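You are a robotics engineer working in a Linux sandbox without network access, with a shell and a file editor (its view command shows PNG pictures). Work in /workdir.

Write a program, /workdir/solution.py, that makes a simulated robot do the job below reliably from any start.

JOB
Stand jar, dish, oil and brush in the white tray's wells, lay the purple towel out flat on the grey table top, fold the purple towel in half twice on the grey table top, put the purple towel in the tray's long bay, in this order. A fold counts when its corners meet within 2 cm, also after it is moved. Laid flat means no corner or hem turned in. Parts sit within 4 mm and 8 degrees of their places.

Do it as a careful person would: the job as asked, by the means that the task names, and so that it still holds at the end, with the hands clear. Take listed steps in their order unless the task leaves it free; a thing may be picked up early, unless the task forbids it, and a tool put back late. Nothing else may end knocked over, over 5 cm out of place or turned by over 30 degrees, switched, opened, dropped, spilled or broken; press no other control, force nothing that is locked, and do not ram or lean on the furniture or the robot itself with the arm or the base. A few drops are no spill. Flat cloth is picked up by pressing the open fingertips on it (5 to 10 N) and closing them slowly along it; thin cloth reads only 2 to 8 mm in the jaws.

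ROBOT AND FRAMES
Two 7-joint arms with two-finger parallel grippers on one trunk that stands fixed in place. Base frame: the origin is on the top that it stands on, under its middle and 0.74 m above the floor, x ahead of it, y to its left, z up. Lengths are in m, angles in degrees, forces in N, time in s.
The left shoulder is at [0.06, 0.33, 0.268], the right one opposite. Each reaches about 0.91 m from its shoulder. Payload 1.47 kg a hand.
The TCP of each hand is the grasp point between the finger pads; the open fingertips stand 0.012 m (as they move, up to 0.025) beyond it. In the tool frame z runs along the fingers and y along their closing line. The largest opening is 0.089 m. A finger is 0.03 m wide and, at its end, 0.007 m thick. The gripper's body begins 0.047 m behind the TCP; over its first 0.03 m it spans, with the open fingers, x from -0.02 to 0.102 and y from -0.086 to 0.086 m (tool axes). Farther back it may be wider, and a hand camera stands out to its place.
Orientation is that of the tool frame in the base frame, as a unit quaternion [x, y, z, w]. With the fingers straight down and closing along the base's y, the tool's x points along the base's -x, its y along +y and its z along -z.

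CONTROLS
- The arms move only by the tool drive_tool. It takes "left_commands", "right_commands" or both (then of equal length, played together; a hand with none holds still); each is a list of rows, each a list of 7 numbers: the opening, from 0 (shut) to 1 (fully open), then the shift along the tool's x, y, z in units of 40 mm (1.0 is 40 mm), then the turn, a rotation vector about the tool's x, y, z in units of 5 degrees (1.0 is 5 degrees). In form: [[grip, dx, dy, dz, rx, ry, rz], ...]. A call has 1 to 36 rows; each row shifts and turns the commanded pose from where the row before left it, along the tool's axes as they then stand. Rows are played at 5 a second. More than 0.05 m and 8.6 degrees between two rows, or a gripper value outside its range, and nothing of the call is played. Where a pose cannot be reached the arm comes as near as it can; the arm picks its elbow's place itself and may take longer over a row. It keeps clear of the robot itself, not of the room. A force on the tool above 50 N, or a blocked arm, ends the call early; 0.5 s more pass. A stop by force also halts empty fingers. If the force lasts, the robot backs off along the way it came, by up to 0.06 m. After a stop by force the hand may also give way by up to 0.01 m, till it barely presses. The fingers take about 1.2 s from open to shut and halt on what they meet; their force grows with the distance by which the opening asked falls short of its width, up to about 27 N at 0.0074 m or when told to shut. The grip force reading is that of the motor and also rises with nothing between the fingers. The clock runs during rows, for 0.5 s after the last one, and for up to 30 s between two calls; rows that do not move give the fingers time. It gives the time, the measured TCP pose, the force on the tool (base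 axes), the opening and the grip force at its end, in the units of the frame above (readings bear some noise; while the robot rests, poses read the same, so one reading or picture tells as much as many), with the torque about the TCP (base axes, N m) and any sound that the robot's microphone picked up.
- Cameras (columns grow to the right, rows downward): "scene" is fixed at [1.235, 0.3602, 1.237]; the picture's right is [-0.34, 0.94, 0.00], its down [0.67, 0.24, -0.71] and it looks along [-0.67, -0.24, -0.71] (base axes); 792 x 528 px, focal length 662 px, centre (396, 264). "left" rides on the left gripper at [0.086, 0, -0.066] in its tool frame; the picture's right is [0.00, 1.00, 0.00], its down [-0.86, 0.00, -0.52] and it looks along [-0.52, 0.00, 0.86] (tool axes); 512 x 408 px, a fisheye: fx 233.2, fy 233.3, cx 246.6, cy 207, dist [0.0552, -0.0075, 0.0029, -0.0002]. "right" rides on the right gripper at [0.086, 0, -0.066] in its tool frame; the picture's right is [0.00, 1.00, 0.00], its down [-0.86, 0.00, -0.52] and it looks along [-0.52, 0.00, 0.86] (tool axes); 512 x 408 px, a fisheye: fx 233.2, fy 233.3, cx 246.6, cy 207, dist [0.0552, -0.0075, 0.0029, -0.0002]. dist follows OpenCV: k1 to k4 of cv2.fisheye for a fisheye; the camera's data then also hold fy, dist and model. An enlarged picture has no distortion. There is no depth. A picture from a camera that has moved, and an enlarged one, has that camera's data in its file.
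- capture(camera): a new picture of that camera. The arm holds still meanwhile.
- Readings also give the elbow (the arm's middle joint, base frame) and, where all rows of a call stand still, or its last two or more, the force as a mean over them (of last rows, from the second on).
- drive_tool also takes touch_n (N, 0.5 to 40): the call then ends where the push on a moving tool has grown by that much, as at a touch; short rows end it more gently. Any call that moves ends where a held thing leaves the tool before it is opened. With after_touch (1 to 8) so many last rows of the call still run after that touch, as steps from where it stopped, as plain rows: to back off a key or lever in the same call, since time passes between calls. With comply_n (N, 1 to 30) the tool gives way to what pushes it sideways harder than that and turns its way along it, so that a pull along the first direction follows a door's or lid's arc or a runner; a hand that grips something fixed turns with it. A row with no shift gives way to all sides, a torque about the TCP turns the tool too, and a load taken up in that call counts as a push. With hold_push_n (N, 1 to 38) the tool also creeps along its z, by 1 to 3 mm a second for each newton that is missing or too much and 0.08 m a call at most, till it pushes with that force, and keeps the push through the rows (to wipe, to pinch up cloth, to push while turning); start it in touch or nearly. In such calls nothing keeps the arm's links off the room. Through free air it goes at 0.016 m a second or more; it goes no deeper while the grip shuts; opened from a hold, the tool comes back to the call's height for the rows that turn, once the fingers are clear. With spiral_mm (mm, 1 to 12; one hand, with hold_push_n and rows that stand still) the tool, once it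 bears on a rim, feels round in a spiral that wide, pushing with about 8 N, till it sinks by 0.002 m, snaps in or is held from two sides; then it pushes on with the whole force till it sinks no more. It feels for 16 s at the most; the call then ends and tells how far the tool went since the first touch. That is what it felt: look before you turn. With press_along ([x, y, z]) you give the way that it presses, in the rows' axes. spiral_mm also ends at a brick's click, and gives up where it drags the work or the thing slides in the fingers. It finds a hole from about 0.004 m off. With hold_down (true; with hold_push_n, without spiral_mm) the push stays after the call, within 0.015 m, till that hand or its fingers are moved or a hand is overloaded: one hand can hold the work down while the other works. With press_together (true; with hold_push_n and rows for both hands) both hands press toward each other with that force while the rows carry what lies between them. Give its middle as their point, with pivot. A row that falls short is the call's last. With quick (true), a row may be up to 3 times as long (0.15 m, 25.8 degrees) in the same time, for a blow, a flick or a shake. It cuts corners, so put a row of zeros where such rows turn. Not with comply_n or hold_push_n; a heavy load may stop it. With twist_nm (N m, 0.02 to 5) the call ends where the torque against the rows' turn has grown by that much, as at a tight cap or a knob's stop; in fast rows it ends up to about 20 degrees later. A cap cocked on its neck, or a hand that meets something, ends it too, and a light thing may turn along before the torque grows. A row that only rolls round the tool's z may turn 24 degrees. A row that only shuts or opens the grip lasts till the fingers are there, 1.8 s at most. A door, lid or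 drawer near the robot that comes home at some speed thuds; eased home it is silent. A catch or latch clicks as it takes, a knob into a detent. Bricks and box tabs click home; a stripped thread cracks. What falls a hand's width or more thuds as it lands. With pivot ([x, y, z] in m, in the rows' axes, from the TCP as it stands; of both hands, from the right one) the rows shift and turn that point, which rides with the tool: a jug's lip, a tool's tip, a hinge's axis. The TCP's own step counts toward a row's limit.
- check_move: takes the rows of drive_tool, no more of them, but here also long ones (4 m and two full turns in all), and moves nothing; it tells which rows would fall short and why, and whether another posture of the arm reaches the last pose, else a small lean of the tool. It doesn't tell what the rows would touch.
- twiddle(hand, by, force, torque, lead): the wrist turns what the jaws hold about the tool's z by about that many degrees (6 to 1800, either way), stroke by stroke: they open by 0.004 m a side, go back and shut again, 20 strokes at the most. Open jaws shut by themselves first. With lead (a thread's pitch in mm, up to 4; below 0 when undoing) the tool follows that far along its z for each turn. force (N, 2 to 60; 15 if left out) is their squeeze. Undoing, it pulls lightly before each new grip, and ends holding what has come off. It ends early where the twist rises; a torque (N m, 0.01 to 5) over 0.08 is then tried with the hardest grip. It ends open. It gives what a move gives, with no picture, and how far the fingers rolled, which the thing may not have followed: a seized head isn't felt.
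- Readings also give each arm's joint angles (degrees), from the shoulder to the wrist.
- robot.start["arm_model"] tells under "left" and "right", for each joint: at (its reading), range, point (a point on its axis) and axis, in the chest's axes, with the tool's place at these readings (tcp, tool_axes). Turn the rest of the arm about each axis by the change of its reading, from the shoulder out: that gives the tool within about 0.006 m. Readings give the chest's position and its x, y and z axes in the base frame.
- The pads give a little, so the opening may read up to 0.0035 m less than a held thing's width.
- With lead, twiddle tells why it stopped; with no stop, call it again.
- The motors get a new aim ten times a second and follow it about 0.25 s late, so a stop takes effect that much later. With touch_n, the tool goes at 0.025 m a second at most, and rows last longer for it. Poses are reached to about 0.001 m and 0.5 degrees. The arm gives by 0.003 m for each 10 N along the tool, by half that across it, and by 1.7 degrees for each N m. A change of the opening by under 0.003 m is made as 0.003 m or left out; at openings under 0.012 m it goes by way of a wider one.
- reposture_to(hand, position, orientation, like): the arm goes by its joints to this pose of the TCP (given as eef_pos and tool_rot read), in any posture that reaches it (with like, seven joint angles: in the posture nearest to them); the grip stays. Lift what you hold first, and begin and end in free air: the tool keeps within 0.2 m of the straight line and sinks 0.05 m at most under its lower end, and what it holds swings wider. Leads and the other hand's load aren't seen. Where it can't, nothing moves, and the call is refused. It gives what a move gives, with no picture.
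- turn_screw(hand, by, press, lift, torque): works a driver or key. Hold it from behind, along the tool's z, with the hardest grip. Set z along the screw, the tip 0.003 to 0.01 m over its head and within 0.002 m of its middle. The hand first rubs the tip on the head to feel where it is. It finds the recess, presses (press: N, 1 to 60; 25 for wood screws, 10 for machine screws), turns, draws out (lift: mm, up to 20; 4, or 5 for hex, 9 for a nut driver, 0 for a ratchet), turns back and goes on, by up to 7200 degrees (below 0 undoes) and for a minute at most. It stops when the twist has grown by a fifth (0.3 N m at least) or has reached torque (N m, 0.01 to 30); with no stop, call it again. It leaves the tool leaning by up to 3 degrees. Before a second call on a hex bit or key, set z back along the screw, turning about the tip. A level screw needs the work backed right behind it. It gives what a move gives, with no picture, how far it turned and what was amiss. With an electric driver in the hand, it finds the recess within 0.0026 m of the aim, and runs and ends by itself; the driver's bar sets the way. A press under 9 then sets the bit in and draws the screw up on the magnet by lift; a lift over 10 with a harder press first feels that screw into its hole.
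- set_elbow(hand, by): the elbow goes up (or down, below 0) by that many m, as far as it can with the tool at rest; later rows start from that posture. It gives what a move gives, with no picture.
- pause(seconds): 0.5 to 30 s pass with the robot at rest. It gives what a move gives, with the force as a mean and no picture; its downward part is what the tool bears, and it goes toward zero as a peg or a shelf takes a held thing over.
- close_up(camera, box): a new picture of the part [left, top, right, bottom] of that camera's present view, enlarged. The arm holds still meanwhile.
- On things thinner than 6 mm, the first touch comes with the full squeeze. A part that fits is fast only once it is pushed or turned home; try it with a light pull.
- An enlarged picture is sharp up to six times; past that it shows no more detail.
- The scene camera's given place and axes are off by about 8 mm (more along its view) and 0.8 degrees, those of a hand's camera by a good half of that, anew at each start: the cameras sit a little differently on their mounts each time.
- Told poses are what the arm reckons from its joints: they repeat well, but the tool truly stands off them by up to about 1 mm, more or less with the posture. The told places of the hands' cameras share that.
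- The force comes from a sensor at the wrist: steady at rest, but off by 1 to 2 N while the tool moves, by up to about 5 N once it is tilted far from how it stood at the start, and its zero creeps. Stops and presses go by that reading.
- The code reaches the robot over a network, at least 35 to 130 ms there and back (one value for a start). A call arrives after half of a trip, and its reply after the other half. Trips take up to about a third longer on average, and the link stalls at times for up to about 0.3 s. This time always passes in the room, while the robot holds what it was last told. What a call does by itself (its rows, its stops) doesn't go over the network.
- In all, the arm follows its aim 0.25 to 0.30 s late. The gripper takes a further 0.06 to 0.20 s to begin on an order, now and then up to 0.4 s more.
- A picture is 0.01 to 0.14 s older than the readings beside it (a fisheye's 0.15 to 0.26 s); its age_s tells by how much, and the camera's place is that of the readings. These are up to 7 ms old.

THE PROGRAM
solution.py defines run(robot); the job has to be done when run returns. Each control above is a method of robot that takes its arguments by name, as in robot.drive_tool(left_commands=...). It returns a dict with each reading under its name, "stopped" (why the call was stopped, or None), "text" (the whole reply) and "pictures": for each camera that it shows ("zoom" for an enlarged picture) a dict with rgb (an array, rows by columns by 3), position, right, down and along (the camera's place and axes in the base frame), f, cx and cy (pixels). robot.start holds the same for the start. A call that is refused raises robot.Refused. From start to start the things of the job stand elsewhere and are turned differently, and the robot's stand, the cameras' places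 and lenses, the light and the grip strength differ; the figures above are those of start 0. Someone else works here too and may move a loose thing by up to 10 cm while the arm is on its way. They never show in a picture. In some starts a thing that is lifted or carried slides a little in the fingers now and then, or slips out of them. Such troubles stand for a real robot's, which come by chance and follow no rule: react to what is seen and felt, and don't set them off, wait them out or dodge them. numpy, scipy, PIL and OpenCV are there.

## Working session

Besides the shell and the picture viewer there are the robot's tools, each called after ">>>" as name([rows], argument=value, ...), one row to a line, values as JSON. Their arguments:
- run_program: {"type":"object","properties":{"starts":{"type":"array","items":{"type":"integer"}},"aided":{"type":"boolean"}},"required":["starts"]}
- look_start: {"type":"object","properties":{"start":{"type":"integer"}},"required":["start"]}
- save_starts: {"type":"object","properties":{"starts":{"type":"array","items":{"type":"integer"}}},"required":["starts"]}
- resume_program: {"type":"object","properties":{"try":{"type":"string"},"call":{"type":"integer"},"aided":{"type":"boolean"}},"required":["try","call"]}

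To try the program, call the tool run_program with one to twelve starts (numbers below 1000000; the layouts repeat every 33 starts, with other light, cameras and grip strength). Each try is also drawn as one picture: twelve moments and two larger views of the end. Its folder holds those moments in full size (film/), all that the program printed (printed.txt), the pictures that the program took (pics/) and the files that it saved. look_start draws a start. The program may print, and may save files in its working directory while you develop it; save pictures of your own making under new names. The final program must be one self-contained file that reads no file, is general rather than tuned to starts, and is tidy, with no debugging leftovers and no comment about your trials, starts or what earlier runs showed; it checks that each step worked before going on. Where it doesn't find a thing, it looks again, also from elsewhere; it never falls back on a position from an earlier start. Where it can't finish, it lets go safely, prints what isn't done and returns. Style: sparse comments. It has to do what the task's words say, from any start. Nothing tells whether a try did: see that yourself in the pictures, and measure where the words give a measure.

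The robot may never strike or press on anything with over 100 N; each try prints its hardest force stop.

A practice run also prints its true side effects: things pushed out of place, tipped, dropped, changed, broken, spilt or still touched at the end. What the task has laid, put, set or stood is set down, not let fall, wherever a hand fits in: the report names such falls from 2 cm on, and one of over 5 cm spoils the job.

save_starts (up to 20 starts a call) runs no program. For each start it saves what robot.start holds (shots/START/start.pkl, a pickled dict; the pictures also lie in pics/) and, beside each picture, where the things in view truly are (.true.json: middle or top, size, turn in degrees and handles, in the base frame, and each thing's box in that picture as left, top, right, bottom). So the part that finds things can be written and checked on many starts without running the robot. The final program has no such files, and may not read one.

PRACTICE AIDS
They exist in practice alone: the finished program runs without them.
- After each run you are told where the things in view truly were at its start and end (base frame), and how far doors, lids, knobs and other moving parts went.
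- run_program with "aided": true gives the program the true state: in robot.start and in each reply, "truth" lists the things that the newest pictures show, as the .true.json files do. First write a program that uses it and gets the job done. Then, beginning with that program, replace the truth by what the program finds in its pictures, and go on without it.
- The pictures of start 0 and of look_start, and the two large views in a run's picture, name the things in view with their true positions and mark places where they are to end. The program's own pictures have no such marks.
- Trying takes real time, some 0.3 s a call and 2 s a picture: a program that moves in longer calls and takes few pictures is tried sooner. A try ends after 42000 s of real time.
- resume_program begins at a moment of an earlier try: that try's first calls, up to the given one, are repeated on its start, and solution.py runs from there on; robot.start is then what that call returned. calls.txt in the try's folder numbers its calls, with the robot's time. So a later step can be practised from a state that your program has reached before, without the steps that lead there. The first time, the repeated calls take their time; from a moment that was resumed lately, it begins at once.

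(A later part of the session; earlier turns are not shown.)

>>> run_program(starts=[2000,2001,2002,2003,2004,2005,2006,2007,2008,2009,2010,2011])

```text
start 2000: the program ran to its end; ended at 1096 s after 616 calls; force stops 0; side effects: none; picture: runs/078_start2000/film.png
truly, at the start (base frame, m): manicure tray middle [0.399, 0.369, 0.009], turned -176.0 degrees; hand cream jar middle [0.32, -0.243, 0.024], turned -9.0 degrees; dappen dish middle [0.213, -0.476, 0.019], turned 121.0 degrees; cuticle oil bottle middle [0.286, -0.333, 0.044], turned 114.0 degrees; dust brush middle [0.181, -0.337, 0.012], turned -92.0 degrees; purple towel middle [0.476, -0.339, 0.022], its own corners [[0.389, -0.272, 0.027], [0.599, -0.291, 0.004], [0.487, -0.451, 0.003], [0.466, -0.263, 0.007]], 27% lying open; grey table top top [0.225, -0.05, 0.0], turned 90.0 degrees; tray's long bay top [0.397, 0.405, 0.004], turned -176.0 degrees; care board middle [0.263, -0.345, 0.003], turned 87.0 degrees
truly, at the end (base frame, m): manicure tray middle [0.397, 0.368, 0.009], turned -177.0 degrees; hand cream jar middle [0.469, 0.237, 0.023], turned -160.0 degrees; dappen dish middle [0.413, 0.234, 0.019], turned -41.0 degrees; cuticle oil bottle middle [0.37, 0.233, 0.042], turned -49.0 degrees; dust brush middle [0.328, 0.23, 0.042], turned 29.0 degrees; purple towel middle [0.393, 0.404, 0.016], its own corners [[0.452, 0.507, 0.027], [0.452, 0.51, 0.02], [0.449, 0.51, 0.013], [0.454, 0.502, 0.007]], 27% lying open; grey table top top [0.225, -0.05, 0.0], turned 90.0 degrees; tray's long bay top [0.395, 0.404, 0.004], turned -177.0 degrees; care board middle [0.263, -0.345, 0.003], turned 87.0 degrees
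Done.

start 2001: the program ran to its end; ended at 1046 s after 578 calls; force stops 0; side effects: none; picture: runs/078_start2001/film.png
truly, at the start (base frame, m): manicure tray middle [0.347, 0.269, 0.009], turned -161.0 degrees; hand cream jar middle [0.224, -0.236, 0.023], turned -57.0 degrees; dappen dish middle [0.293, -0.352, 0.021], turned 108.0 degrees; cuticle oil bottle middle [0.233, -0.357, 0.044], turned -163.0 degrees; dust brush middle [0.232, -0.412, 0.044], turned -8.0 degrees; purple towel middle [0.465, -0.403, 0.022], its own corners [[0.414, -0.306, 0.027], [0.597, -0.412, 0.004], [0.428, -0.51, 0.003], [0.487, -0.33, 0.007]], 27% lying open; grey table top top [0.225, -0.05, 0.0], turned 90.0 degrees; tray's long bay top [0.335, 0.303, 0.004], turned -161.0 degrees; care board middle [0.267, -0.374, 0.003], turned 89.0 degrees
truly, at the end (base frame, m): manicure tray middle [0.346, 0.265, 0.009], turned -161.0 degrees; hand cream jar middle [0.451, 0.16, 0.023], turned 162.0 degrees; dappen dish middle [0.398, 0.142, 0.019], turned -39.0 degrees; cuticle oil bottle middle [0.356, 0.128, 0.042], turned 27.0 degrees; dust brush middle [0.317, 0.112, 0.042], turned -176.0 degrees; purple towel middle [0.319, 0.305, 0.016], its own corners [[0.335, 0.417, 0.029], [0.319, 0.427, 0.02], [0.331, 0.425, 0.013], [0.335, 0.423, 0.007]], 27% lying open; grey table top top [0.225, -0.05, 0.0], turned 90.0 degrees; tray's long bay top [0.334, 0.299, 0.004], turned -161.0 degrees; care board middle [0.267, -0.374, 0.003], turned 89.0 degrees
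Not done: sliding the tray back and checking it, taking the hands away (the towel does not lie within the bay).

start 2002: the program ran to its end; ended at 1019 s after 584 calls; force stops 0; side effects: none; picture: runs/078_start2002/film.png
truly, at the start (base frame, m): manicure tray middle [0.338, 0.302, 0.009], turned 4.0 degrees; hand cream jar middle [0.259, -0.338, 0.025], turned 126.0 degrees; dappen dish middle [0.214, -0.422, 0.018], turned -176.0 degrees; cuticle oil bottle middle [0.377, -0.452, 0.015], turned 94.0 degrees; dust brush middle [0.267, -0.475, 0.044], turned 0.0 degrees; purple towel middle [0.479, -0.397, 0.022], its own corners [[0.394, -0.327, 0.027], [0.603, -0.355, 0.004], [0.485, -0.51, 0.003], [0.471, -0.321, 0.007]], 27% lying open; grey table top top [0.225, -0.05, 0.0], turned 90.0 degrees; tray's long bay top [0.34, 0.266, 0.004], turned 4.0 degrees
truly, at the end (base frame, m): manicure tray middle [0.337, 0.302, 0.009], turned 4.0 degrees; hand cream jar middle [0.264, 0.432, 0.023], turned 131.0 degrees; dappen dish middle [0.321, 0.437, 0.019], turned -165.0 degrees; cuticle oil bottle middle [0.365, 0.44, 0.042], turned 79.0 degrees; dust brush middle [0.404, 0.442, 0.042], turned -4.0 degrees; purple towel middle [0.346, 0.27, 0.016], its own corners [[0.288, 0.169, 0.027], [0.292, 0.163, 0.02], [0.292, 0.162, 0.013], [0.296, 0.165, 0.007]], 27% lying open; grey table top top [0.225, -0.05, 0.0], turned 90.0 degrees; tray's long bay top [0.34, 0.266, 0.004], turned 4.0 degrees; care board middle [0.278, -0.353, 0.003], turned 84.0 degrees
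Done.

start 2003: the program ran to its end; ended at 1010 s after 571 calls; force stops 0; side effects: none; picture: runs/078_start2003/film.png
truly, at the start (base frame, m): manicure tray middle [0.336, 0.333, 0.009], turned -133.0 degrees; hand cream jar middle [0.214, -0.5, 0.024], turned 14.0 degrees; dappen dish middle [0.262, -0.411, 0.021], turned 94.0 degrees; cuticle oil bottle middle [0.354, -0.372, 0.014], turned 106.0 degrees; dust brush middle [0.314, -0.533, 0.013], turned -176.0 degrees; purple towel middle [0.467, -0.36, 0.022], its own corners [[0.369, -0.312, 0.028], [0.578, -0.29, 0.004], [0.5, -0.469, 0.003], [0.442, -0.289, 0.006]], 27% lying open; grey table top top [0.225, -0.05, 0.0], turned 90.0 degrees; tray's long bay top [0.31, 0.358, 0.004], turned -133.0 degrees
truly, at the end (base frame, m): manicure tray middle [0.337, 0.333, 0.009], turned -133.0 degrees; hand cream jar middle [0.48, 0.287, 0.023], turned -100.0 degrees; dappen dish middle [0.442, 0.246, 0.019], turned -22.0 degrees; cuticle oil bottle middle [0.411, 0.217, 0.042], turned -28.0 degrees; dust brush middle [0.383, 0.184, 0.042], turned 60.0 degrees; purple towel middle [0.308, 0.355, 0.016], its own corners [[0.279, 0.467, 0.027], [0.269, 0.47, 0.021], [0.27, 0.468, 0.013], [0.275, 0.466, 0.007]], 28% lying open; grey table top top [0.225, -0.05, 0.0], turned 90.0 degrees; tray's long bay top [0.311, 0.357, 0.004], turned -133.0 degrees; care board middle [0.259, -0.372, 0.003], turned 94.0 degrees
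Done.

start 2004: the program ran to its end; ended at 1132 s after 648 calls; force stops 0; side effects: none; picture: runs/078_start2004/film.png
truly, at the start (base frame, m): manicure tray middle [0.437, 0.32, 0.009], turned -153.0 degrees; hand cream jar middle [0.212, -0.28, 0.024], turned -122.0 degrees; dappen dish middle [0.282, -0.425, 0.021], turned -115.0 degrees; cuticle oil bottle middle [0.173, -0.387, 0.013], turned 91.0 degrees; dust brush middle [0.179, -0.439, 0.012], turned -102.0 degrees; purple towel middle [0.444, -0.346, 0.022], its own corners [[0.348, -0.293, 0.027], [0.559, -0.282, 0.004], [0.471, -0.456, 0.003], [0.422, -0.273, 0.007]], 27% lying open; grey table top top [0.225, -0.05, 0.0], turned 90.0 degrees; tray's long bay top [0.42, 0.352, 0.004], turned -153.0 degrees
truly, at the end (base frame, m): manicure tray middle [0.437, 0.32, 0.009], turned 27.0 degrees; hand cream jar middle [0.318, 0.409, 0.023], turned -90.0 degrees; dappen dish middle [0.368, 0.435, 0.019], turned -98.0 degrees; cuticle oil bottle middle [0.408, 0.457, 0.042], turned 67.0 degrees; dust brush middle [0.443, 0.475, 0.042], turned 160.0 degrees; purple towel middle [0.454, 0.294, 0.016], its own corners [[0.436, 0.18, 0.027], [0.445, 0.174, 0.021], [0.443, 0.174, 0.013], [0.441, 0.176, 0.007]], 27% lying open; grey table top top [0.225, -0.05, 0.0], turned 90.0 degrees; tray's long bay top [0.453, 0.288, 0.004], turned 27.0 degrees; care board middle [0.265, -0.37, 0.003], turned 90.0 degrees
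Not done: sliding the tray back and checking it, taking the hands away (the towel does not lie within the bay).

start 2005: the program ran to its end; ended at 998 s after 552 calls; force stops 0; side effects: none; picture: runs/078_start2005/film.png
truly, at the start (base frame, m): manicure tray middle [0.416, 0.28, 0.009], turned 171.0 degrees; hand cream jar middle [0.251, -0.285, 0.025], turned 9.0 degrees; dappen dish middle [0.299, -0.411, 0.021], turned 173.0 degrees; cuticle oil bottle middle [0.3, -0.36, 0.044], turned 114.0 degrees; dust brush middle [0.239, -0.44, 0.044], turned 107.0 degrees; purple towel middle [0.478, -0.41, 0.022], its own corners [[0.393, -0.341, 0.027], [0.603, -0.366, 0.004], [0.486, -0.523, 0.003], [0.47, -0.334, 0.007]], 27% lying open; grey table top top [0.225, -0.05, 0.0], turned 90.0 degrees; tray's long bay top [0.422, 0.315, 0.004], turned 171.0 degrees; care board middle [0.273, -0.373, 0.003], turned 90.0 degrees
truly, at the end (base frame, m): manicure tray middle [0.415, 0.282, 0.009], turned 171.0 degrees; hand cream jar middle [0.459, 0.139, 0.023], turned -173.0 degrees; dappen dish middle [0.403, 0.147, 0.019], turned -2.0 degrees; cuticle oil bottle middle [0.358, 0.154, 0.042], turned -96.0 degrees; dust brush middle [0.319, 0.16, 0.042], turned -82.0 degrees; purple towel middle [0.417, 0.315, 0.016], its own corners [[0.501, 0.399, 0.022], [0.491, 0.413, 0.025], [0.494, 0.405, 0.013], [0.494, 0.401, 0.007]], 27% lying open; grey table top top [0.225, -0.05, 0.0], turned 90.0 degrees; tray's long bay top [0.421, 0.318, 0.004], turned 171.0 degrees; care board middle [0.273, -0.373, 0.003], turned 90.0 degrees
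Done.

start 2006: the program ran to its end; ended at 1098 s after 616 calls; force stops 0; side effects: none; picture: runs/078_start2006/film.png
truly, at the start (base frame, m): manicure tray middle [0.39, 0.304, 0.009], turned 139.0 degrees; hand cream jar middle [0.25, -0.253, 0.025], turned -79.0 degrees; dappen dish middle [0.293, -0.378, 0.021], turned 63.0 degrees; cuticle oil bottle middle [0.226, -0.328, 0.044], turned -93.0 degrees; dust brush middle [0.232, -0.462, 0.044], turned 169.0 degrees; purple towel middle [0.482, -0.296, 0.022], its own corners [[0.407, -0.216, 0.027], [0.611, -0.269, 0.004], [0.474, -0.409, 0.003], [0.484, -0.22, 0.007]], 27% lying open; grey table top top [0.225, -0.05, 0.0], turned 90.0 degrees; tray's long bay top [0.413, 0.331, 0.004], turned 139.0 degrees; care board middle [0.254, -0.372, 0.003], turned 90.0 degrees
truly, at the end (base frame, m): manicure tray middle [0.39, 0.304, 0.009], turned 139.0 degrees; hand cream jar middle [0.351, 0.16, 0.023], turned 54.0 degrees; dappen dish middle [0.308, 0.197, 0.019], turned -176.0 degrees; cuticle oil bottle middle [0.273, 0.226, 0.042], turned 34.0 degrees; dust brush middle [0.243, 0.252, 0.042], turned -56.0 degrees; purple towel middle [0.409, 0.335, 0.016], its own corners [[0.518, 0.367, 0.028], [0.523, 0.377, 0.02], [0.525, 0.375, 0.013], [0.522, 0.368, 0.007]], 28% lying open; grey table top top [0.225, -0.05, 0.0], turned 90.0 degrees; tray's long bay top [0.413, 0.331, 0.004], turned 139.0 degrees; care board middle [0.254, -0.372, 0.003], turned 90.0 degrees
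Done.

start 2007: the program ran to its end; ended at 1009 s after 563 calls; force stops 0; side effects: none; picture: runs/078_start2007/film.png
truly, at the start (base frame, m): manicure tray middle [0.314, 0.195, 0.009], turned -82.0 degrees; hand cream jar middle [0.247, -0.271, 0.025], turned 167.0 degrees; dappen dish middle [0.221, -0.358, 0.019], turned 116.0 degrees; cuticle oil bottle middle [0.307, -0.391, 0.044], turned -162.0 degrees; dust brush middle [0.304, -0.503, 0.038], turned 114.0 degrees; purple towel middle [0.44, -0.302, 0.022], its own corners [[0.355, -0.234, 0.027], [0.565, -0.258, 0.004], [0.448, -0.415, 0.003], [0.432, -0.226, 0.007]], 27% lying open; grey table top top [0.225, -0.05, 0.0], turned 90.0 degrees; tray's long bay top [0.278, 0.19, 0.004], turned -82.0 degrees
truly, at the end (base frame, m): manicure tray middle [0.315, 0.193, 0.009], turned -82.0 degrees; hand cream jar middle [0.44, 0.276, 0.023], turned 101.0 degrees; dappen dish middle [0.447, 0.221, 0.019], turned 56.0 degrees; cuticle oil bottle middle [0.451, 0.178, 0.042], turned 113.0 degrees; dust brush middle [0.458, 0.136, 0.042], turned 26.0 degrees; purple towel middle [0.277, 0.177, 0.016], its own corners [[0.169, 0.222, 0.027], [0.163, 0.212, 0.019], [0.162, 0.217, 0.014], [0.167, 0.22, 0.007]], 27% lying open; grey table top top [0.225, -0.05, 0.0], turned 90.0 degrees; tray's long bay top [0.279, 0.188, 0.004], turned -82.0 degrees; care board middle [0.277, -0.352, 0.003], turned 81.0 degrees
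Done.

start 2008: the program ran to its end; ended at 1038 s after 559 calls; force stops 0; side effects: none; picture: runs/078_start2008/film.png
truly, at the start (base frame, m): manicure tray middle [0.364, 0.306, 0.009], turned -146.0 degrees; hand cream jar middle [0.307, -0.238, 0.025], turned 30.0 degrees; dappen dish middle [0.311, -0.386, 0.021], turned 95.0 degrees; cuticle oil bottle middle [0.225, -0.389, 0.044], turned -40.0 degrees; dust brush middle [0.181, -0.283, 0.012], turned 81.0 degrees; purple towel middle [0.461, -0.34, 0.022], its own corners [[0.39, -0.256, 0.027], [0.591, -0.321, 0.004], [0.447, -0.452, 0.003], [0.467, -0.264, 0.007]], 27% lying open; grey table top top [0.225, -0.05, 0.0], turned 90.0 degrees; tray's long bay top [0.343, 0.335, 0.004], turned -146.0 degrees; care board middle [0.269, -0.357, 0.003], turned 90.0 degrees
truly, at the end (base frame, m): manicure tray middle [0.363, 0.304, 0.009], turned -146.0 degrees; hand cream jar middle [0.493, 0.23, 0.023], turned -89.0 degrees; dappen dish middle [0.446, 0.198, 0.019], turned -32.0 degrees; cuticle oil bottle middle [0.409, 0.175, 0.042], turned 169.0 degrees; dust brush middle [0.375, 0.149, 0.042], turned -132.0 degrees; purple towel middle [0.334, 0.326, 0.016], its own corners [[0.323, 0.441, 0.027], [0.313, 0.443, 0.021], [0.317, 0.445, 0.014], [0.321, 0.445, 0.007]], 28% lying open; grey table top top [0.225, -0.05, 0.0], turned 90.0 degrees; tray's long bay top [0.343, 0.333, 0.004], turned -146.0 degrees; care board middle [0.269, -0.357, 0.003], turned 90.0 degrees
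Done.

start 2009: the program ran to its end; ended at 1163 s after 653 calls; force stops 0; side effects: none; picture: runs/078_start2009/film.png
truly, at the start (base frame, m): manicure tray middle [0.338, 0.238, 0.009], turned -99.0 degrees; hand cream jar middle [0.225, -0.282, 0.025], turned -147.0 degrees; dappen dish middle [0.255, -0.377, 0.021], turned -158.0 degrees; cuticle oil bottle middle [0.369, -0.329, 0.014], turned -93.0 degrees; dust brush middle [0.175, -0.433, 0.012], turned 91.0 degrees; purple towel middle [0.471, -0.393, 0.021], its own corners [[0.384, -0.344, 0.009], [0.589, -0.334, 0.004], [0.493, -0.504, 0.003], [0.457, -0.321, 0.007]], 27% lying open; grey table top top [0.225, -0.05, 0.0], turned 90.0 degrees; tray's long bay top [0.302, 0.243, 0.004], turned -99.0 degrees; care board middle [0.26, -0.374, 0.003], turned 87.0 degrees
truly, at the end (base frame, m): manicure tray middle [0.339, 0.237, 0.009], turned -99.0 degrees; hand cream jar middle [0.481, 0.282, 0.023], turned 130.0 degrees; dappen dish middle [0.472, 0.226, 0.019], turned 102.0 degrees; cuticle oil bottle middle [0.464, 0.182, 0.042], turned 145.0 degrees; dust brush middle [0.459, 0.141, 0.042], turned -23.0 degrees; purple towel middle [0.302, 0.239, 0.016], its own corners [[0.216, 0.315, 0.027], [0.207, 0.313, 0.021], [0.207, 0.313, 0.014], [0.21, 0.316, 0.007]], 27% lying open; grey table top top [0.225, -0.05, 0.0], turned 90.0 degrees; tray's long bay top [0.303, 0.243, 0.004], turned -99.0 degrees; care board middle [0.26, -0.374, 0.003], turned 87.0 degrees
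Done.

start 2010: the program ran to its end; ended at 989 s after 545 calls; force stops 0; side effects: none; picture: runs/078_start2010/film.png
truly, at the start (base frame, m): manicure tray middle [0.414, 0.279, 0.009], turned 159.0 degrees; hand cream jar middle [0.209, -0.308, 0.023], turned -163.0 degrees; dappen dish middle [0.316, -0.461, 0.02], turned 130.0 degrees; cuticle oil bottle middle [0.36, -0.35, 0.013], turned 83.0 degrees; dust brush middle [0.179, -0.484, 0.013], turned -63.0 degrees; purple towel middle [0.491, -0.334, 0.022], its own corners [[0.407, -0.263, 0.027], [0.616, -0.292, 0.004], [0.496, -0.447, 0.003], [0.484, -0.258, 0.007]], 27% lying open; grey table top top [0.225, -0.05, 0.0], turned 90.0 degrees; tray's long bay top [0.427, 0.313, 0.004], turned 159.0 degrees; care board middle [0.265, -0.37, 0.003], turned 90.0 degrees
truly, at the end (base frame, m): manicure tray middle [0.416, 0.282, 0.009], turned 159.0 degrees; hand cream jar middle [0.428, 0.135, 0.023], turned -7.0 degrees; dappen dish middle [0.374, 0.154, 0.019], turned -87.0 degrees; cuticle oil bottle middle [0.331, 0.17, 0.042], turned -156.0 degrees; dust brush middle [0.295, 0.184, 0.042], turned 136.0 degrees; purple towel middle [0.423, 0.309, 0.016], its own corners [[0.524, 0.369, 0.029], [0.523, 0.378, 0.022], [0.521, 0.377, 0.013], [0.52, 0.373, 0.007]], 27% lying open; grey table top top [0.225, -0.05, 0.0], turned 90.0 degrees; tray's long bay top [0.429, 0.316, 0.004], turned 159.0 degrees; care board middle [0.265, -0.37, 0.003], turned 90.0 degrees
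Done.

start 2011: the program ran to its end; ended at 931 s after 532 calls; force stops 0; side effects: none; picture: runs/078_start2011/film.png
truly, at the start (base frame, m): manicure tray middle [0.383, 0.263, 0.009], turned -69.0 degrees; hand cream jar middle [0.23, -0.28, 0.025], turned -60.0 degrees; dappen dish middle [0.26, -0.37, 0.021], turned -102.0 degrees; cuticle oil bottle middle [0.364, -0.292, 0.025], turned 15.0 degrees; dust brush middle [0.365, -0.411, 0.016], turned 68.0 degrees; purple towel middle [0.448, -0.343, 0.021], its own corners [[0.374, -0.27, 0.023], [0.572, -0.307, 0.004], [0.447, -0.457, 0.003], [0.443, -0.268, 0.003]], 26% lying open; grey table top top [0.225, -0.05, 0.0], turned 90.0 degrees; tray's long bay top [0.349, 0.25, 0.004], turned -69.0 degrees; care board middle [0.267, -0.372, 0.003], turned 87.0 degrees
truly, at the end (base frame, m): manicure tray middle [0.384, 0.264, 0.009], turned -69.0 degrees; hand cream jar middle [0.486, 0.372, 0.023], turned -115.0 degrees; dappen dish middle [0.505, 0.321, 0.019], turned -166.0 degrees; cuticle oil bottle middle [0.52, 0.28, 0.042], turned -84.0 degrees; dust brush middle [0.537, 0.241, 0.042], turned -74.0 degrees; purple towel middle [0.356, 0.245, 0.016], its own corners [[0.241, 0.266, 0.026], [0.237, 0.256, 0.019], [0.238, 0.261, 0.013], [0.239, 0.264, 0.007]], 27% lying open; grey table top top [0.225, -0.05, 0.0], turned 90.0 degrees; tray's long bay top [0.35, 0.25, 0.004], turned -69.0 degrees; care board middle [0.267, -0.372, 0.003], turned 87.0 degrees
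Done.
```

```bash
cd /workdir; ls runs/078_start2004/pics | grep png | sed -n '1,14p' | tr '\n' ' '; echo; ls runs/078_start2004/pics | grep png | tail -42 | tr '\n' ' '; echo; ls runs/078_start2001/pics | grep png | tail -8 | tr '\n' ' '; sed -n 30,128p dev/tray.py
```

```text
000_left.png 000_right.png 000_scene.png 005_left.png 009_left.png 012_left.png 016_left.png 020_left.png 025_right.png 029_right.png 032_right.png 036_right.png 041_left.png 061_left.png 
490_zoom.png 493_zoom.png 513_right.png 516_right.png 519_zoom.png 522_zoom.png 549_right.png 552_right.png 555_zoom.png 558_zoom.png 561_right.png 564_right.png 567_zoom.png 570_zoom.png 575_left.png 589_left.png 593_right.png 596_right.png 599_zoom.png 602_zoom.png 619_left.png 622_left.png 625_left.png 628_zoom.png 631_zoom.png 634_left.png 646_left.png 659_left.png 662_left.png 665_left.png 668_zoom.png 671_zoom.png 675_left.png 678_left.png 681_left.png 684_zoom.png 687_zoom.png 691_left.png 694_left.png 697_left.png 700_zoom.png 704_zoom.png 
610_left.png 613_zoom.png 616_zoom.png 620_left.png 623_left.png 626_left.png 629_zoom.png 633_zoom.png 
def tray_edges(wells):
    """Rows of x, y, z, the normal towards the darker side, and 1 on a well's brim."""
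    edges = []
    for n in (vec(1, 0), vec(0, 1), vec(-1, 0), vec(0, -1)):
        half = abs(perp(n) @ TRAY_HALF) - 0.02
        edges += [(*(n * TRAY_HALF + perp(n) * s), TRAY_TOP, *n, 0) for s in np.arange(-half, half, 0.005)]
    for x, y, r in (WELLS[name] for name in wells):
        edges += [(*(vec(x, y) + r * way(a)), PLATE_TOP, *-way(a), 1) for a in np.arange(0, 360, 0.18 / r)]
    return np.array(edges)


def spot_tray(view, wells, turned=0, within=180):
    """A rough pose of the tray and how well its outline stands out there."""
    grid = Grid((0.0, -0.25), (0.75, 0.72), 0.003)
    points = grid.points(TRAY_TOP)
    usable = ndimage.binary_erosion(view.sees(points, 3), iterations=3)
    edges, half, cues = tray_edges(wells), 70, []
    for image, shown in ((view.light(), edges), (-0.4 * view.chance["table"], edges[edges[:, 5] == 0])):
        slope = np.gradient(cv2.GaussianBlur(view.sample(points, image), (0, 0), 1.0))
        cues += [(cv2.GaussianBlur(np.clip(g * usable / 0.06, -1, 1).astype(np.float32), (0, 0), 1.0), shown, k)
                 for k, g in enumerate(slope)]
    best = (-np.inf, None)
    for angle in turned + np.arange(-within, within + 1, 2.0):
        pose, score = vec(0, 0, angle), 0
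        for slope, shown, k in cues:
            i, j = np.round(on_tray(pose, shown[:, :2]) / grid.cell).astype(int).T + half
            pattern = np.zeros((2 * half + 1,) * 2, np.float32)
            pattern[i, j] = -on_tray(pose, shown[:, 3:5])[:, k] * (1 + shown[:, 5]) / 2 / len(edges)
            score = score + cv2.filter2D(slope, -1, pattern, borderType=cv2.BORDER_CONSTANT)
        _, top, _, where = cv2.minMaxLoc(score)
        if top > best[0]:
            best = (top, vec(*grid.metres(where), wrap(angle)))
    return best[1], best[0]


def edges_in_view(view, pose, edges):
    """Those edges that the picture shows against their background, not over their own wall."""
    spots = np.column_stack([on_tray(pose, edges[:, :2]), edges[:, 2]])
    outward = ((spots - view.origin)[:, :2] * (on_tray(pose, edges[:, 3:5]) - pose[:2])).sum(1)
    return edges[((edges[:, 5] > 0) | (outward > -0.01)) & view.sees(spots, 4) & ~view.behind_hand(spots)]


def trace_tray(view, pose, edges, reach):
    """The pixels where the picture shows these edges, looked for along their normals."""
    edges = edges_in_view(view, pose, edges)
    if len(edges) == 0:
        return np.zeros((0, 2)), edges
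    spots, normals = on_tray(pose, edges[:, :2]), on_tray(pose, edges[:, 3:5]) - pose[:2]
    steps = np.linspace(-reach, reach, 41)
    line = np.dstack([spots[:, None] + steps[:, None] * normals[:, None], np.repeat(edges[:, 2:3], 41, 1)])
    profile = view.sample(line, view.light())
    drop = -ndimage.gaussian_filter1d(profile, 0.0006 / (steps[1] - steps[0]) + 0.5, axis=1, order=1, mode="nearest")
    rows = np.arange(len(edges))
    k = np.argmax(drop * np.exp(-0.7 * (steps / reach) ** 2), axis=1).clip(1, 39)
    a, b, c = (drop[rows, k + d] for d in (-1, 0, 1))
    shift = np.clip((a - c) / (2 * np.minimum(a - 2 * b + c, -1e-9)), -1, 1) * (steps[1] - steps[0])
    found = line[rows, k] + np.column_stack([normals * shift[:, None], 0 * shift])
    sharp = b / (steps[1] - steps[0]) > 12
    keep = sharp & (k > 1) & (k < 39) & view.sees(found, 4) & ~view.behind_hand(found)
    return view.project(found[keep]), edges[keep]


def fit_tray(views, pose, wells, calibrate=False):
    """Refines the tray's pose, and if asked the camera's mounting; also gives the share of edges met."""
    edges = tray_edges(wells)
    x = np.concatenate([pose, np.zeros(2), views[0].fix])
    prior = vec(0, 0, 0, 1500, 1500, 120, 120, 120, 150, 150, 100)
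    free = len(x) if calibrate else 5

    def misses(part):
        y = np.concatenate([part, x[free:]])
        out = []
        for view, (pixels, e) in zip(views, traced):
            view.mount(y[5:])
            off = ((off_tray(y[:3], view.on_plane(pixels, e[:, 2:3])) - e[:, :2]) * e[:, 3:5]).sum(1)
            out.append((off - y[3:5][e[:, 5].astype(int)]) / 0.0004)
        return np.concatenate(out + [(y * prior)[3:free]])

    for reach in (0.016, 0.009, 0.005, 0.003, 0.002):
        if calibrate and reach > 0.01:
            alone = [fit_tray([v], spot_tray(v, wells, pose[2], 4)[0], wells)[0] for v in views]
            traced = [trace_tray(v, own, edges, 0.004) for v, own in zip(views, alone)]
        elif not calibrate or reach < 0.006:
            traced = [trace_tray(v, x[:3], edges[edges[:, 5] == 0] if reach > 0.006 else edges, reach) for v in views]
        if sum(len(e) for _, e in traced) < 40:
            return pose, views[0].fix, 0.0
        x[:free] = least_squares(misses, x[:free], loss="cauchy", f_scale=reach / 0.002,
                                 x_scale=np.where(np.arange(free) == 2, 0.3, 0.002)).x
        met = np.sum(np.abs(misses(x[:free])[:3 - free]) < 2.5)
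    return vec(x[0], x[1], wrap(x[2])), x[5:], met / (len(edges) * len(views))


def tray_agrees(view, pose, wells):
    """The share of the tray's edges in open view that the picture shows where this pose puts them."""
    edges = edges_in_view(view, pose, tray_edges(wells))
    pixels, found = trace_tray(view, pose, edges, 0.006)
    off = ((off_tray(pose, view.on_plane(pixels, found[:, 2:3])) - found[:, :2]) * found[:, 3:5]).sum(1)
    return (np.sum(np.abs(off) < 0.002) + 3) / (len(edges) + 3)
```

View /workdir/runs/078_start2004/film.png

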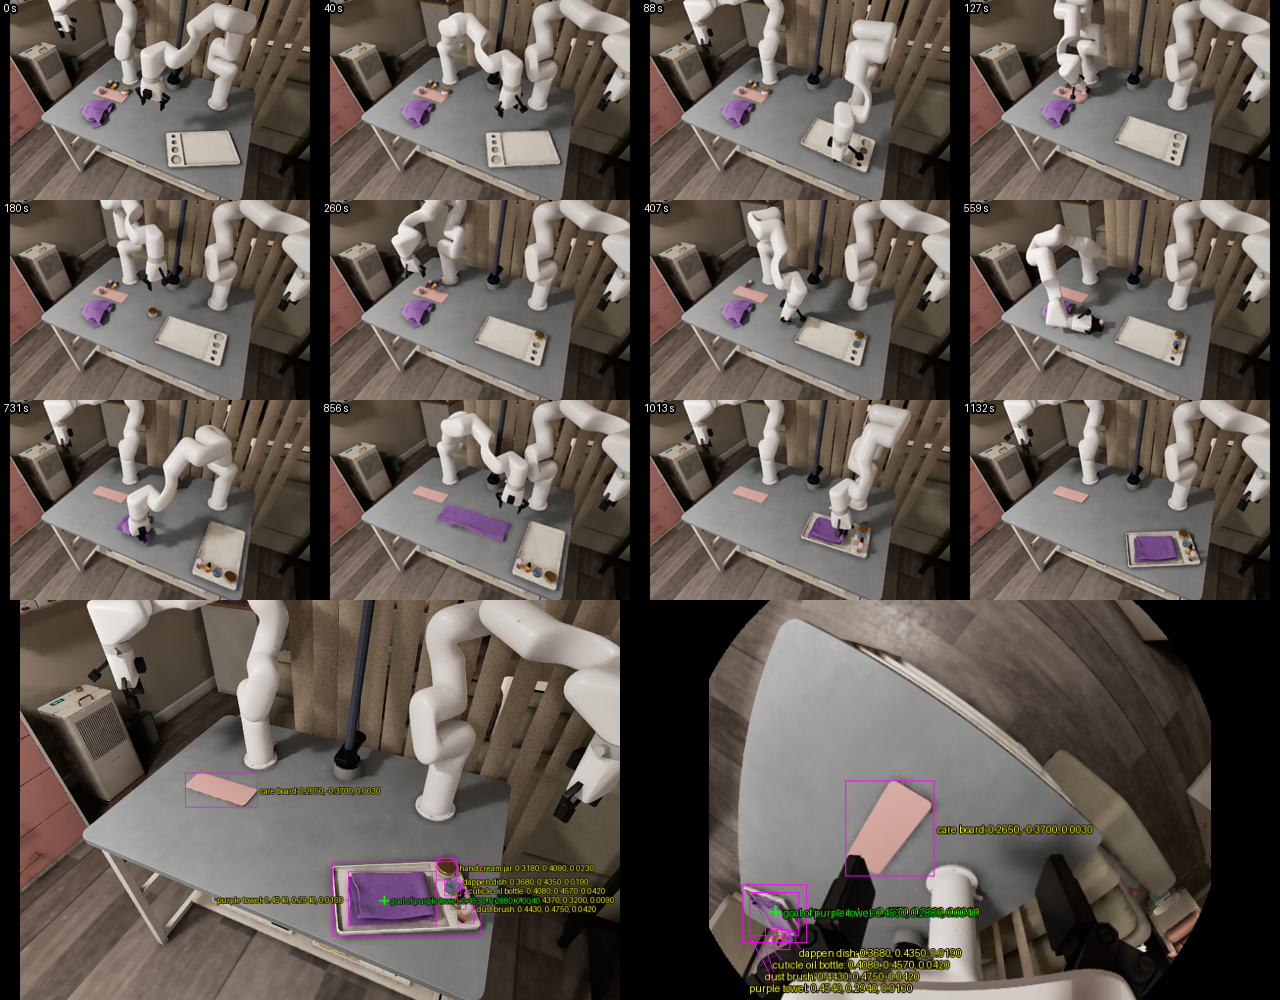

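```bash
cd /workdir && ls && ls runs | tail -20 && wc -l solution.py dev/*.py | tail -50 && cat dev/b.sh && cmp solution.py dev/final_v2.py && echo same
```

```text
dev
pics
runs
shots
solution.py
start0
tmp
077_start0
077_start1
077_start12
077_start14
077_start16
077_start27
077_start4
077_start9
078_start2000
078_start2001
078_start2002
078_start2003
078_start2004
078_start2005
078_start2006
078_start2007
078_start2008
078_start2009
078_start2010
078_start2011
    29 dev/e2.py
    23 dev/e20.py
    32 dev/e21.py
    24 dev/e22.py
    25 dev/e23.py
    20 dev/e24.py
    20 dev/e25.py
    28 dev/e26.py
    23 dev/e27.py
    34 dev/e28.py
    42 dev/e29.py
    20 dev/e3.py
    48 dev/e30.py
    77 dev/e31.py
    27 dev/e32.py
    14 dev/e33.py
    14 dev/e34.py
    13 dev/e35.py
    26 dev/e36.py
    35 dev/e37.py
    25 dev/e4.py
     9 dev/e5.py
    14 dev/e6.py
    23 dev/e7.py
    20 dev/e8.py
    24 dev/e9.py
    11 dev/ecur.py
  1766 dev/final_v1.py
  1856 dev/final_v2.py
   194 dev/grips.py
   130 dev/job1.py
   242 dev/job2.py
   329 dev/job3.py
   258 dev/job3_old52.py
    93 dev/job4.py
    13 dev/job5.py
    58 dev/lib0.py
   259 dev/motion.py
    85 dev/rec.py
    10 dev/states.py
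   160 dev/things.py
   167 dev/towel.py
   128 dev/tray.py
    23 dev/v.py
     1 dev/v2.py
    11 dev/v3.py
     3 dev/v4.py
     6 dev/v5.py
    11 dev/v6.py
  9051 total
#!/bin/bash
cd /workdir/dev; ./mk.sh dev/motion.py dev/cam.py dev/tray.py dev/colours.py dev/things.py dev/grips.py dev/towel.py dev/job1.py dev/job2.py dev/job3.py dev/job4.py "$@"
same
```

```bash
cd /workdir && cat dev/job1.py
```

```text
# ---------------------------------------------------------------- the job

PARK = {"left": vec(0.27, 0.62, 0.3), "right": vec(0.27, -0.62, 0.3)}
TRAY_TO_FILL = vec(0.4, 0.26, 0.0)
TRAY_ASIDE = vec(0.41, 0.42, -90.0)
TURNING_PLACE = vec(0.41, 0.3)
TRAY_ROOM = (vec(0.32, 0.24), vec(0.48, 0.38))  # clear of the left arm's base and the table's edges


class Eyes(Arms):
    """The arms with their cameras."""

    def __init__(self, robot):
        super().__init__(robot)
        self.fix = {h: np.zeros(6) for h in HANDS}
        self.tray = None

    def shot(self, hand, target=None, half=100):
        if target is None:
            pic = self.call("capture", camera=hand)["pictures"][hand]
        else:
            d = self.rot(hand).T @ (target - self.pos(hand)) - CAMERA
            across = vec(d[1], d @ vec(-0.857, 0, -0.515))
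            middle = vec(250, 205) + 240 * unit(across) * np.arctan2(np.linalg.norm(across), d @ vec(-0.515, 0, 0.857))
            middle = np.clip(middle, half, vec(511, 407) - half)
            box = [int(x) for x in (*(middle - half), *(middle + half))]
            pic = self.call("close_up", camera=hand, box=box)["pictures"]["zoom"]
        return classify(View(pic, self.fix[hand], (self.rot(hand), self.width(hand))), self.tray)

    def use(self, hand):
        """Gets the other hand out of the way, unless it holds something."""
        if not self.is_shut(other_hand(hand)):
            self.park(other_hand(hand))

    def look(self, hand, xy, z, heading, target=None, half=130):
        """A picture from over a place, enlarged around a target."""
        self.use(hand)
        p = handy(hand, xy, z)
        heading = radial(hand, p) + np.clip(wrap(heading - radial(hand, p)), -150, 150)
        self.travel(hand, p, tool(heading), FULL_OPEN, clear=min(z, 0.2))
        self.fingers({hand: FULL_OPEN})
        return self.shot(hand, target, half)

    def park(self, hand):
        if np.linalg.norm(self.pos(hand) - PARK[hand]) > 0.02:
            self.travel(hand, PARK[hand], tool(radial(hand, PARK[hand])))


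class TrayWork(Eyes):
    def __init__(self, robot):
        super().__init__(robot)
        self.tray_home = None
        self.empty_wells = list(WELLS)

    def find_tray(self):
        """Looks where the tray was last, then around; gives the picture that showed it."""
        near = [] if self.tray is None else [(self.tray[:2], 0.3, wrap(2 * self.tray[2]) / 2)]
        around = [((0.38, 0.28), 0.36, 0), ((0.38, 0.2), 0.36, 80), ((0.38, 0.36), 0.36, -80), ((0.36, 0.05), 0.36, 0)]
        for xy, z, heading in near + around:
            view = self.look("left", xy, z, heading)
            pose, score = spot_tray(view, self.empty_wells, *(() if len(self.empty_wells) > 2 else (self.tray[2], 80)))
            pose, _, met = fit_tray([view], pose, self.empty_wells)
            if score > 0.4 and met > (0.5 if self.fix["left"].any() else 0.1):
                self.tray = pose
                return view
        raise Failed("the tray is nowhere to be seen")

    def calibrate(self, hand):
        """Works out how the hand's camera sits on its mount, from the tray seen from several sides."""
        for attempt in range(3):
            middle = handy(hand, self.tray, 0.3)[:2]
            out = radial(hand, middle) - 15 * attempt
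            side = perp(way(out))
            stops = [(middle - 0.07 * side, 0.27, out + 90), (middle, 0.19, out), (middle + 0.07 * side, 0.27, out - 90),
                     (middle - 0.04 * way(out), 0.31, out + 140)]
            views = [self.look(hand, *stop) for stop in stops]
            pose, fix, met = fit_tray(views, self.tray, self.empty_wells, calibrate=True)
            if met > 0.66 - 0.07 * attempt and np.abs(fix).max() < 0.03:
                self.fix[hand] = fix
                self.tray = pose if hand == "left" else self.tray
                return
            self.find_tray()
        raise Failed("the tray's outline does not fit the pictures")

    def tray_route(self, goal):
        """Poses that lead to the goal; large turns are made where there is room."""
        start, swing = self.tray, wrap(goal[2] - self.tray[2])
        end = vec(goal[0], goal[1], start[2] + swing)
        stops = [start, end]
        if abs(swing) > 10:
            stops[1:1] = [at(TURNING_PLACE, start[2]), at(TURNING_PLACE, end[2])]
        route = [start]
        for a, b in zip(stops, stops[1:]):
            n = int(max(np.linalg.norm(b[:2] - a[:2]) / 0.009, abs(b[2] - a[2]) / 2.2)) + 1
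            route += [a + (b - a) * k / n for k in range(1, n + 1)]
        return route

    def move_tray(self, goal, free_side=0):
        """Slides the tray by its rim, and notes where it was first taken from."""
        for _ in range(8):
            self.find_tray()
            if np.linalg.norm(self.tray[:2] - goal[:2]) < 0.004 and abs(wrap(self.tray[2] - goal[2])) < 1.5:
                return
            route = self.tray_route(goal)
            options = []
            for side in (1, -1):
                for along in (-0.03, -0.07, 0.03):
                    for flip in (90, -90):
                        path = [(at(on_tray(q, (side * 0.0977, along)), 0.031), tool(q[2] + flip)) for q in route]
                        spare = np.minimum.accumulate([plain_posture("left", *q)[1] for q in path])
                        n = int(np.sum(spare > 1))
                        if n > 1 and in_reach("left", at(path[0][0], 0.15), path[0][1]):
                            worth = n / len(route) + min(spare[n - 1], 10) / 200 - abs(along + 0.03) / 4 + 0.02 * (side == free_side)
                            options.append((worth, path[:n]))
            if not options:
                raise Failed("the tray's rim is out of reach")
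            path = max(options, key=lambda o: o[0])[1]
            p, R = path[0]
            self.travel("left", at(p, 0.075), R, 0.02, clear=0.15)
            if not self.go("left", p, R, touch_n=4):
                self.fingers({"left": 0}, rest=1)
                if 0.002 < self.width("left") < 0.008:
                    self.tray_home = self.tray if self.tray_home is None else self.tray_home
                    self.follow({"left": path[1:]}, 0.08, touch_n=12)
                    self.tray = route[len(path) - 1]
                self.fingers({"left": 0.02}, rest=1)
            self.go("left", at(self.pos("left"), 0.15), speed=0.15)
        raise Failed("the tray would not go to its place")
```

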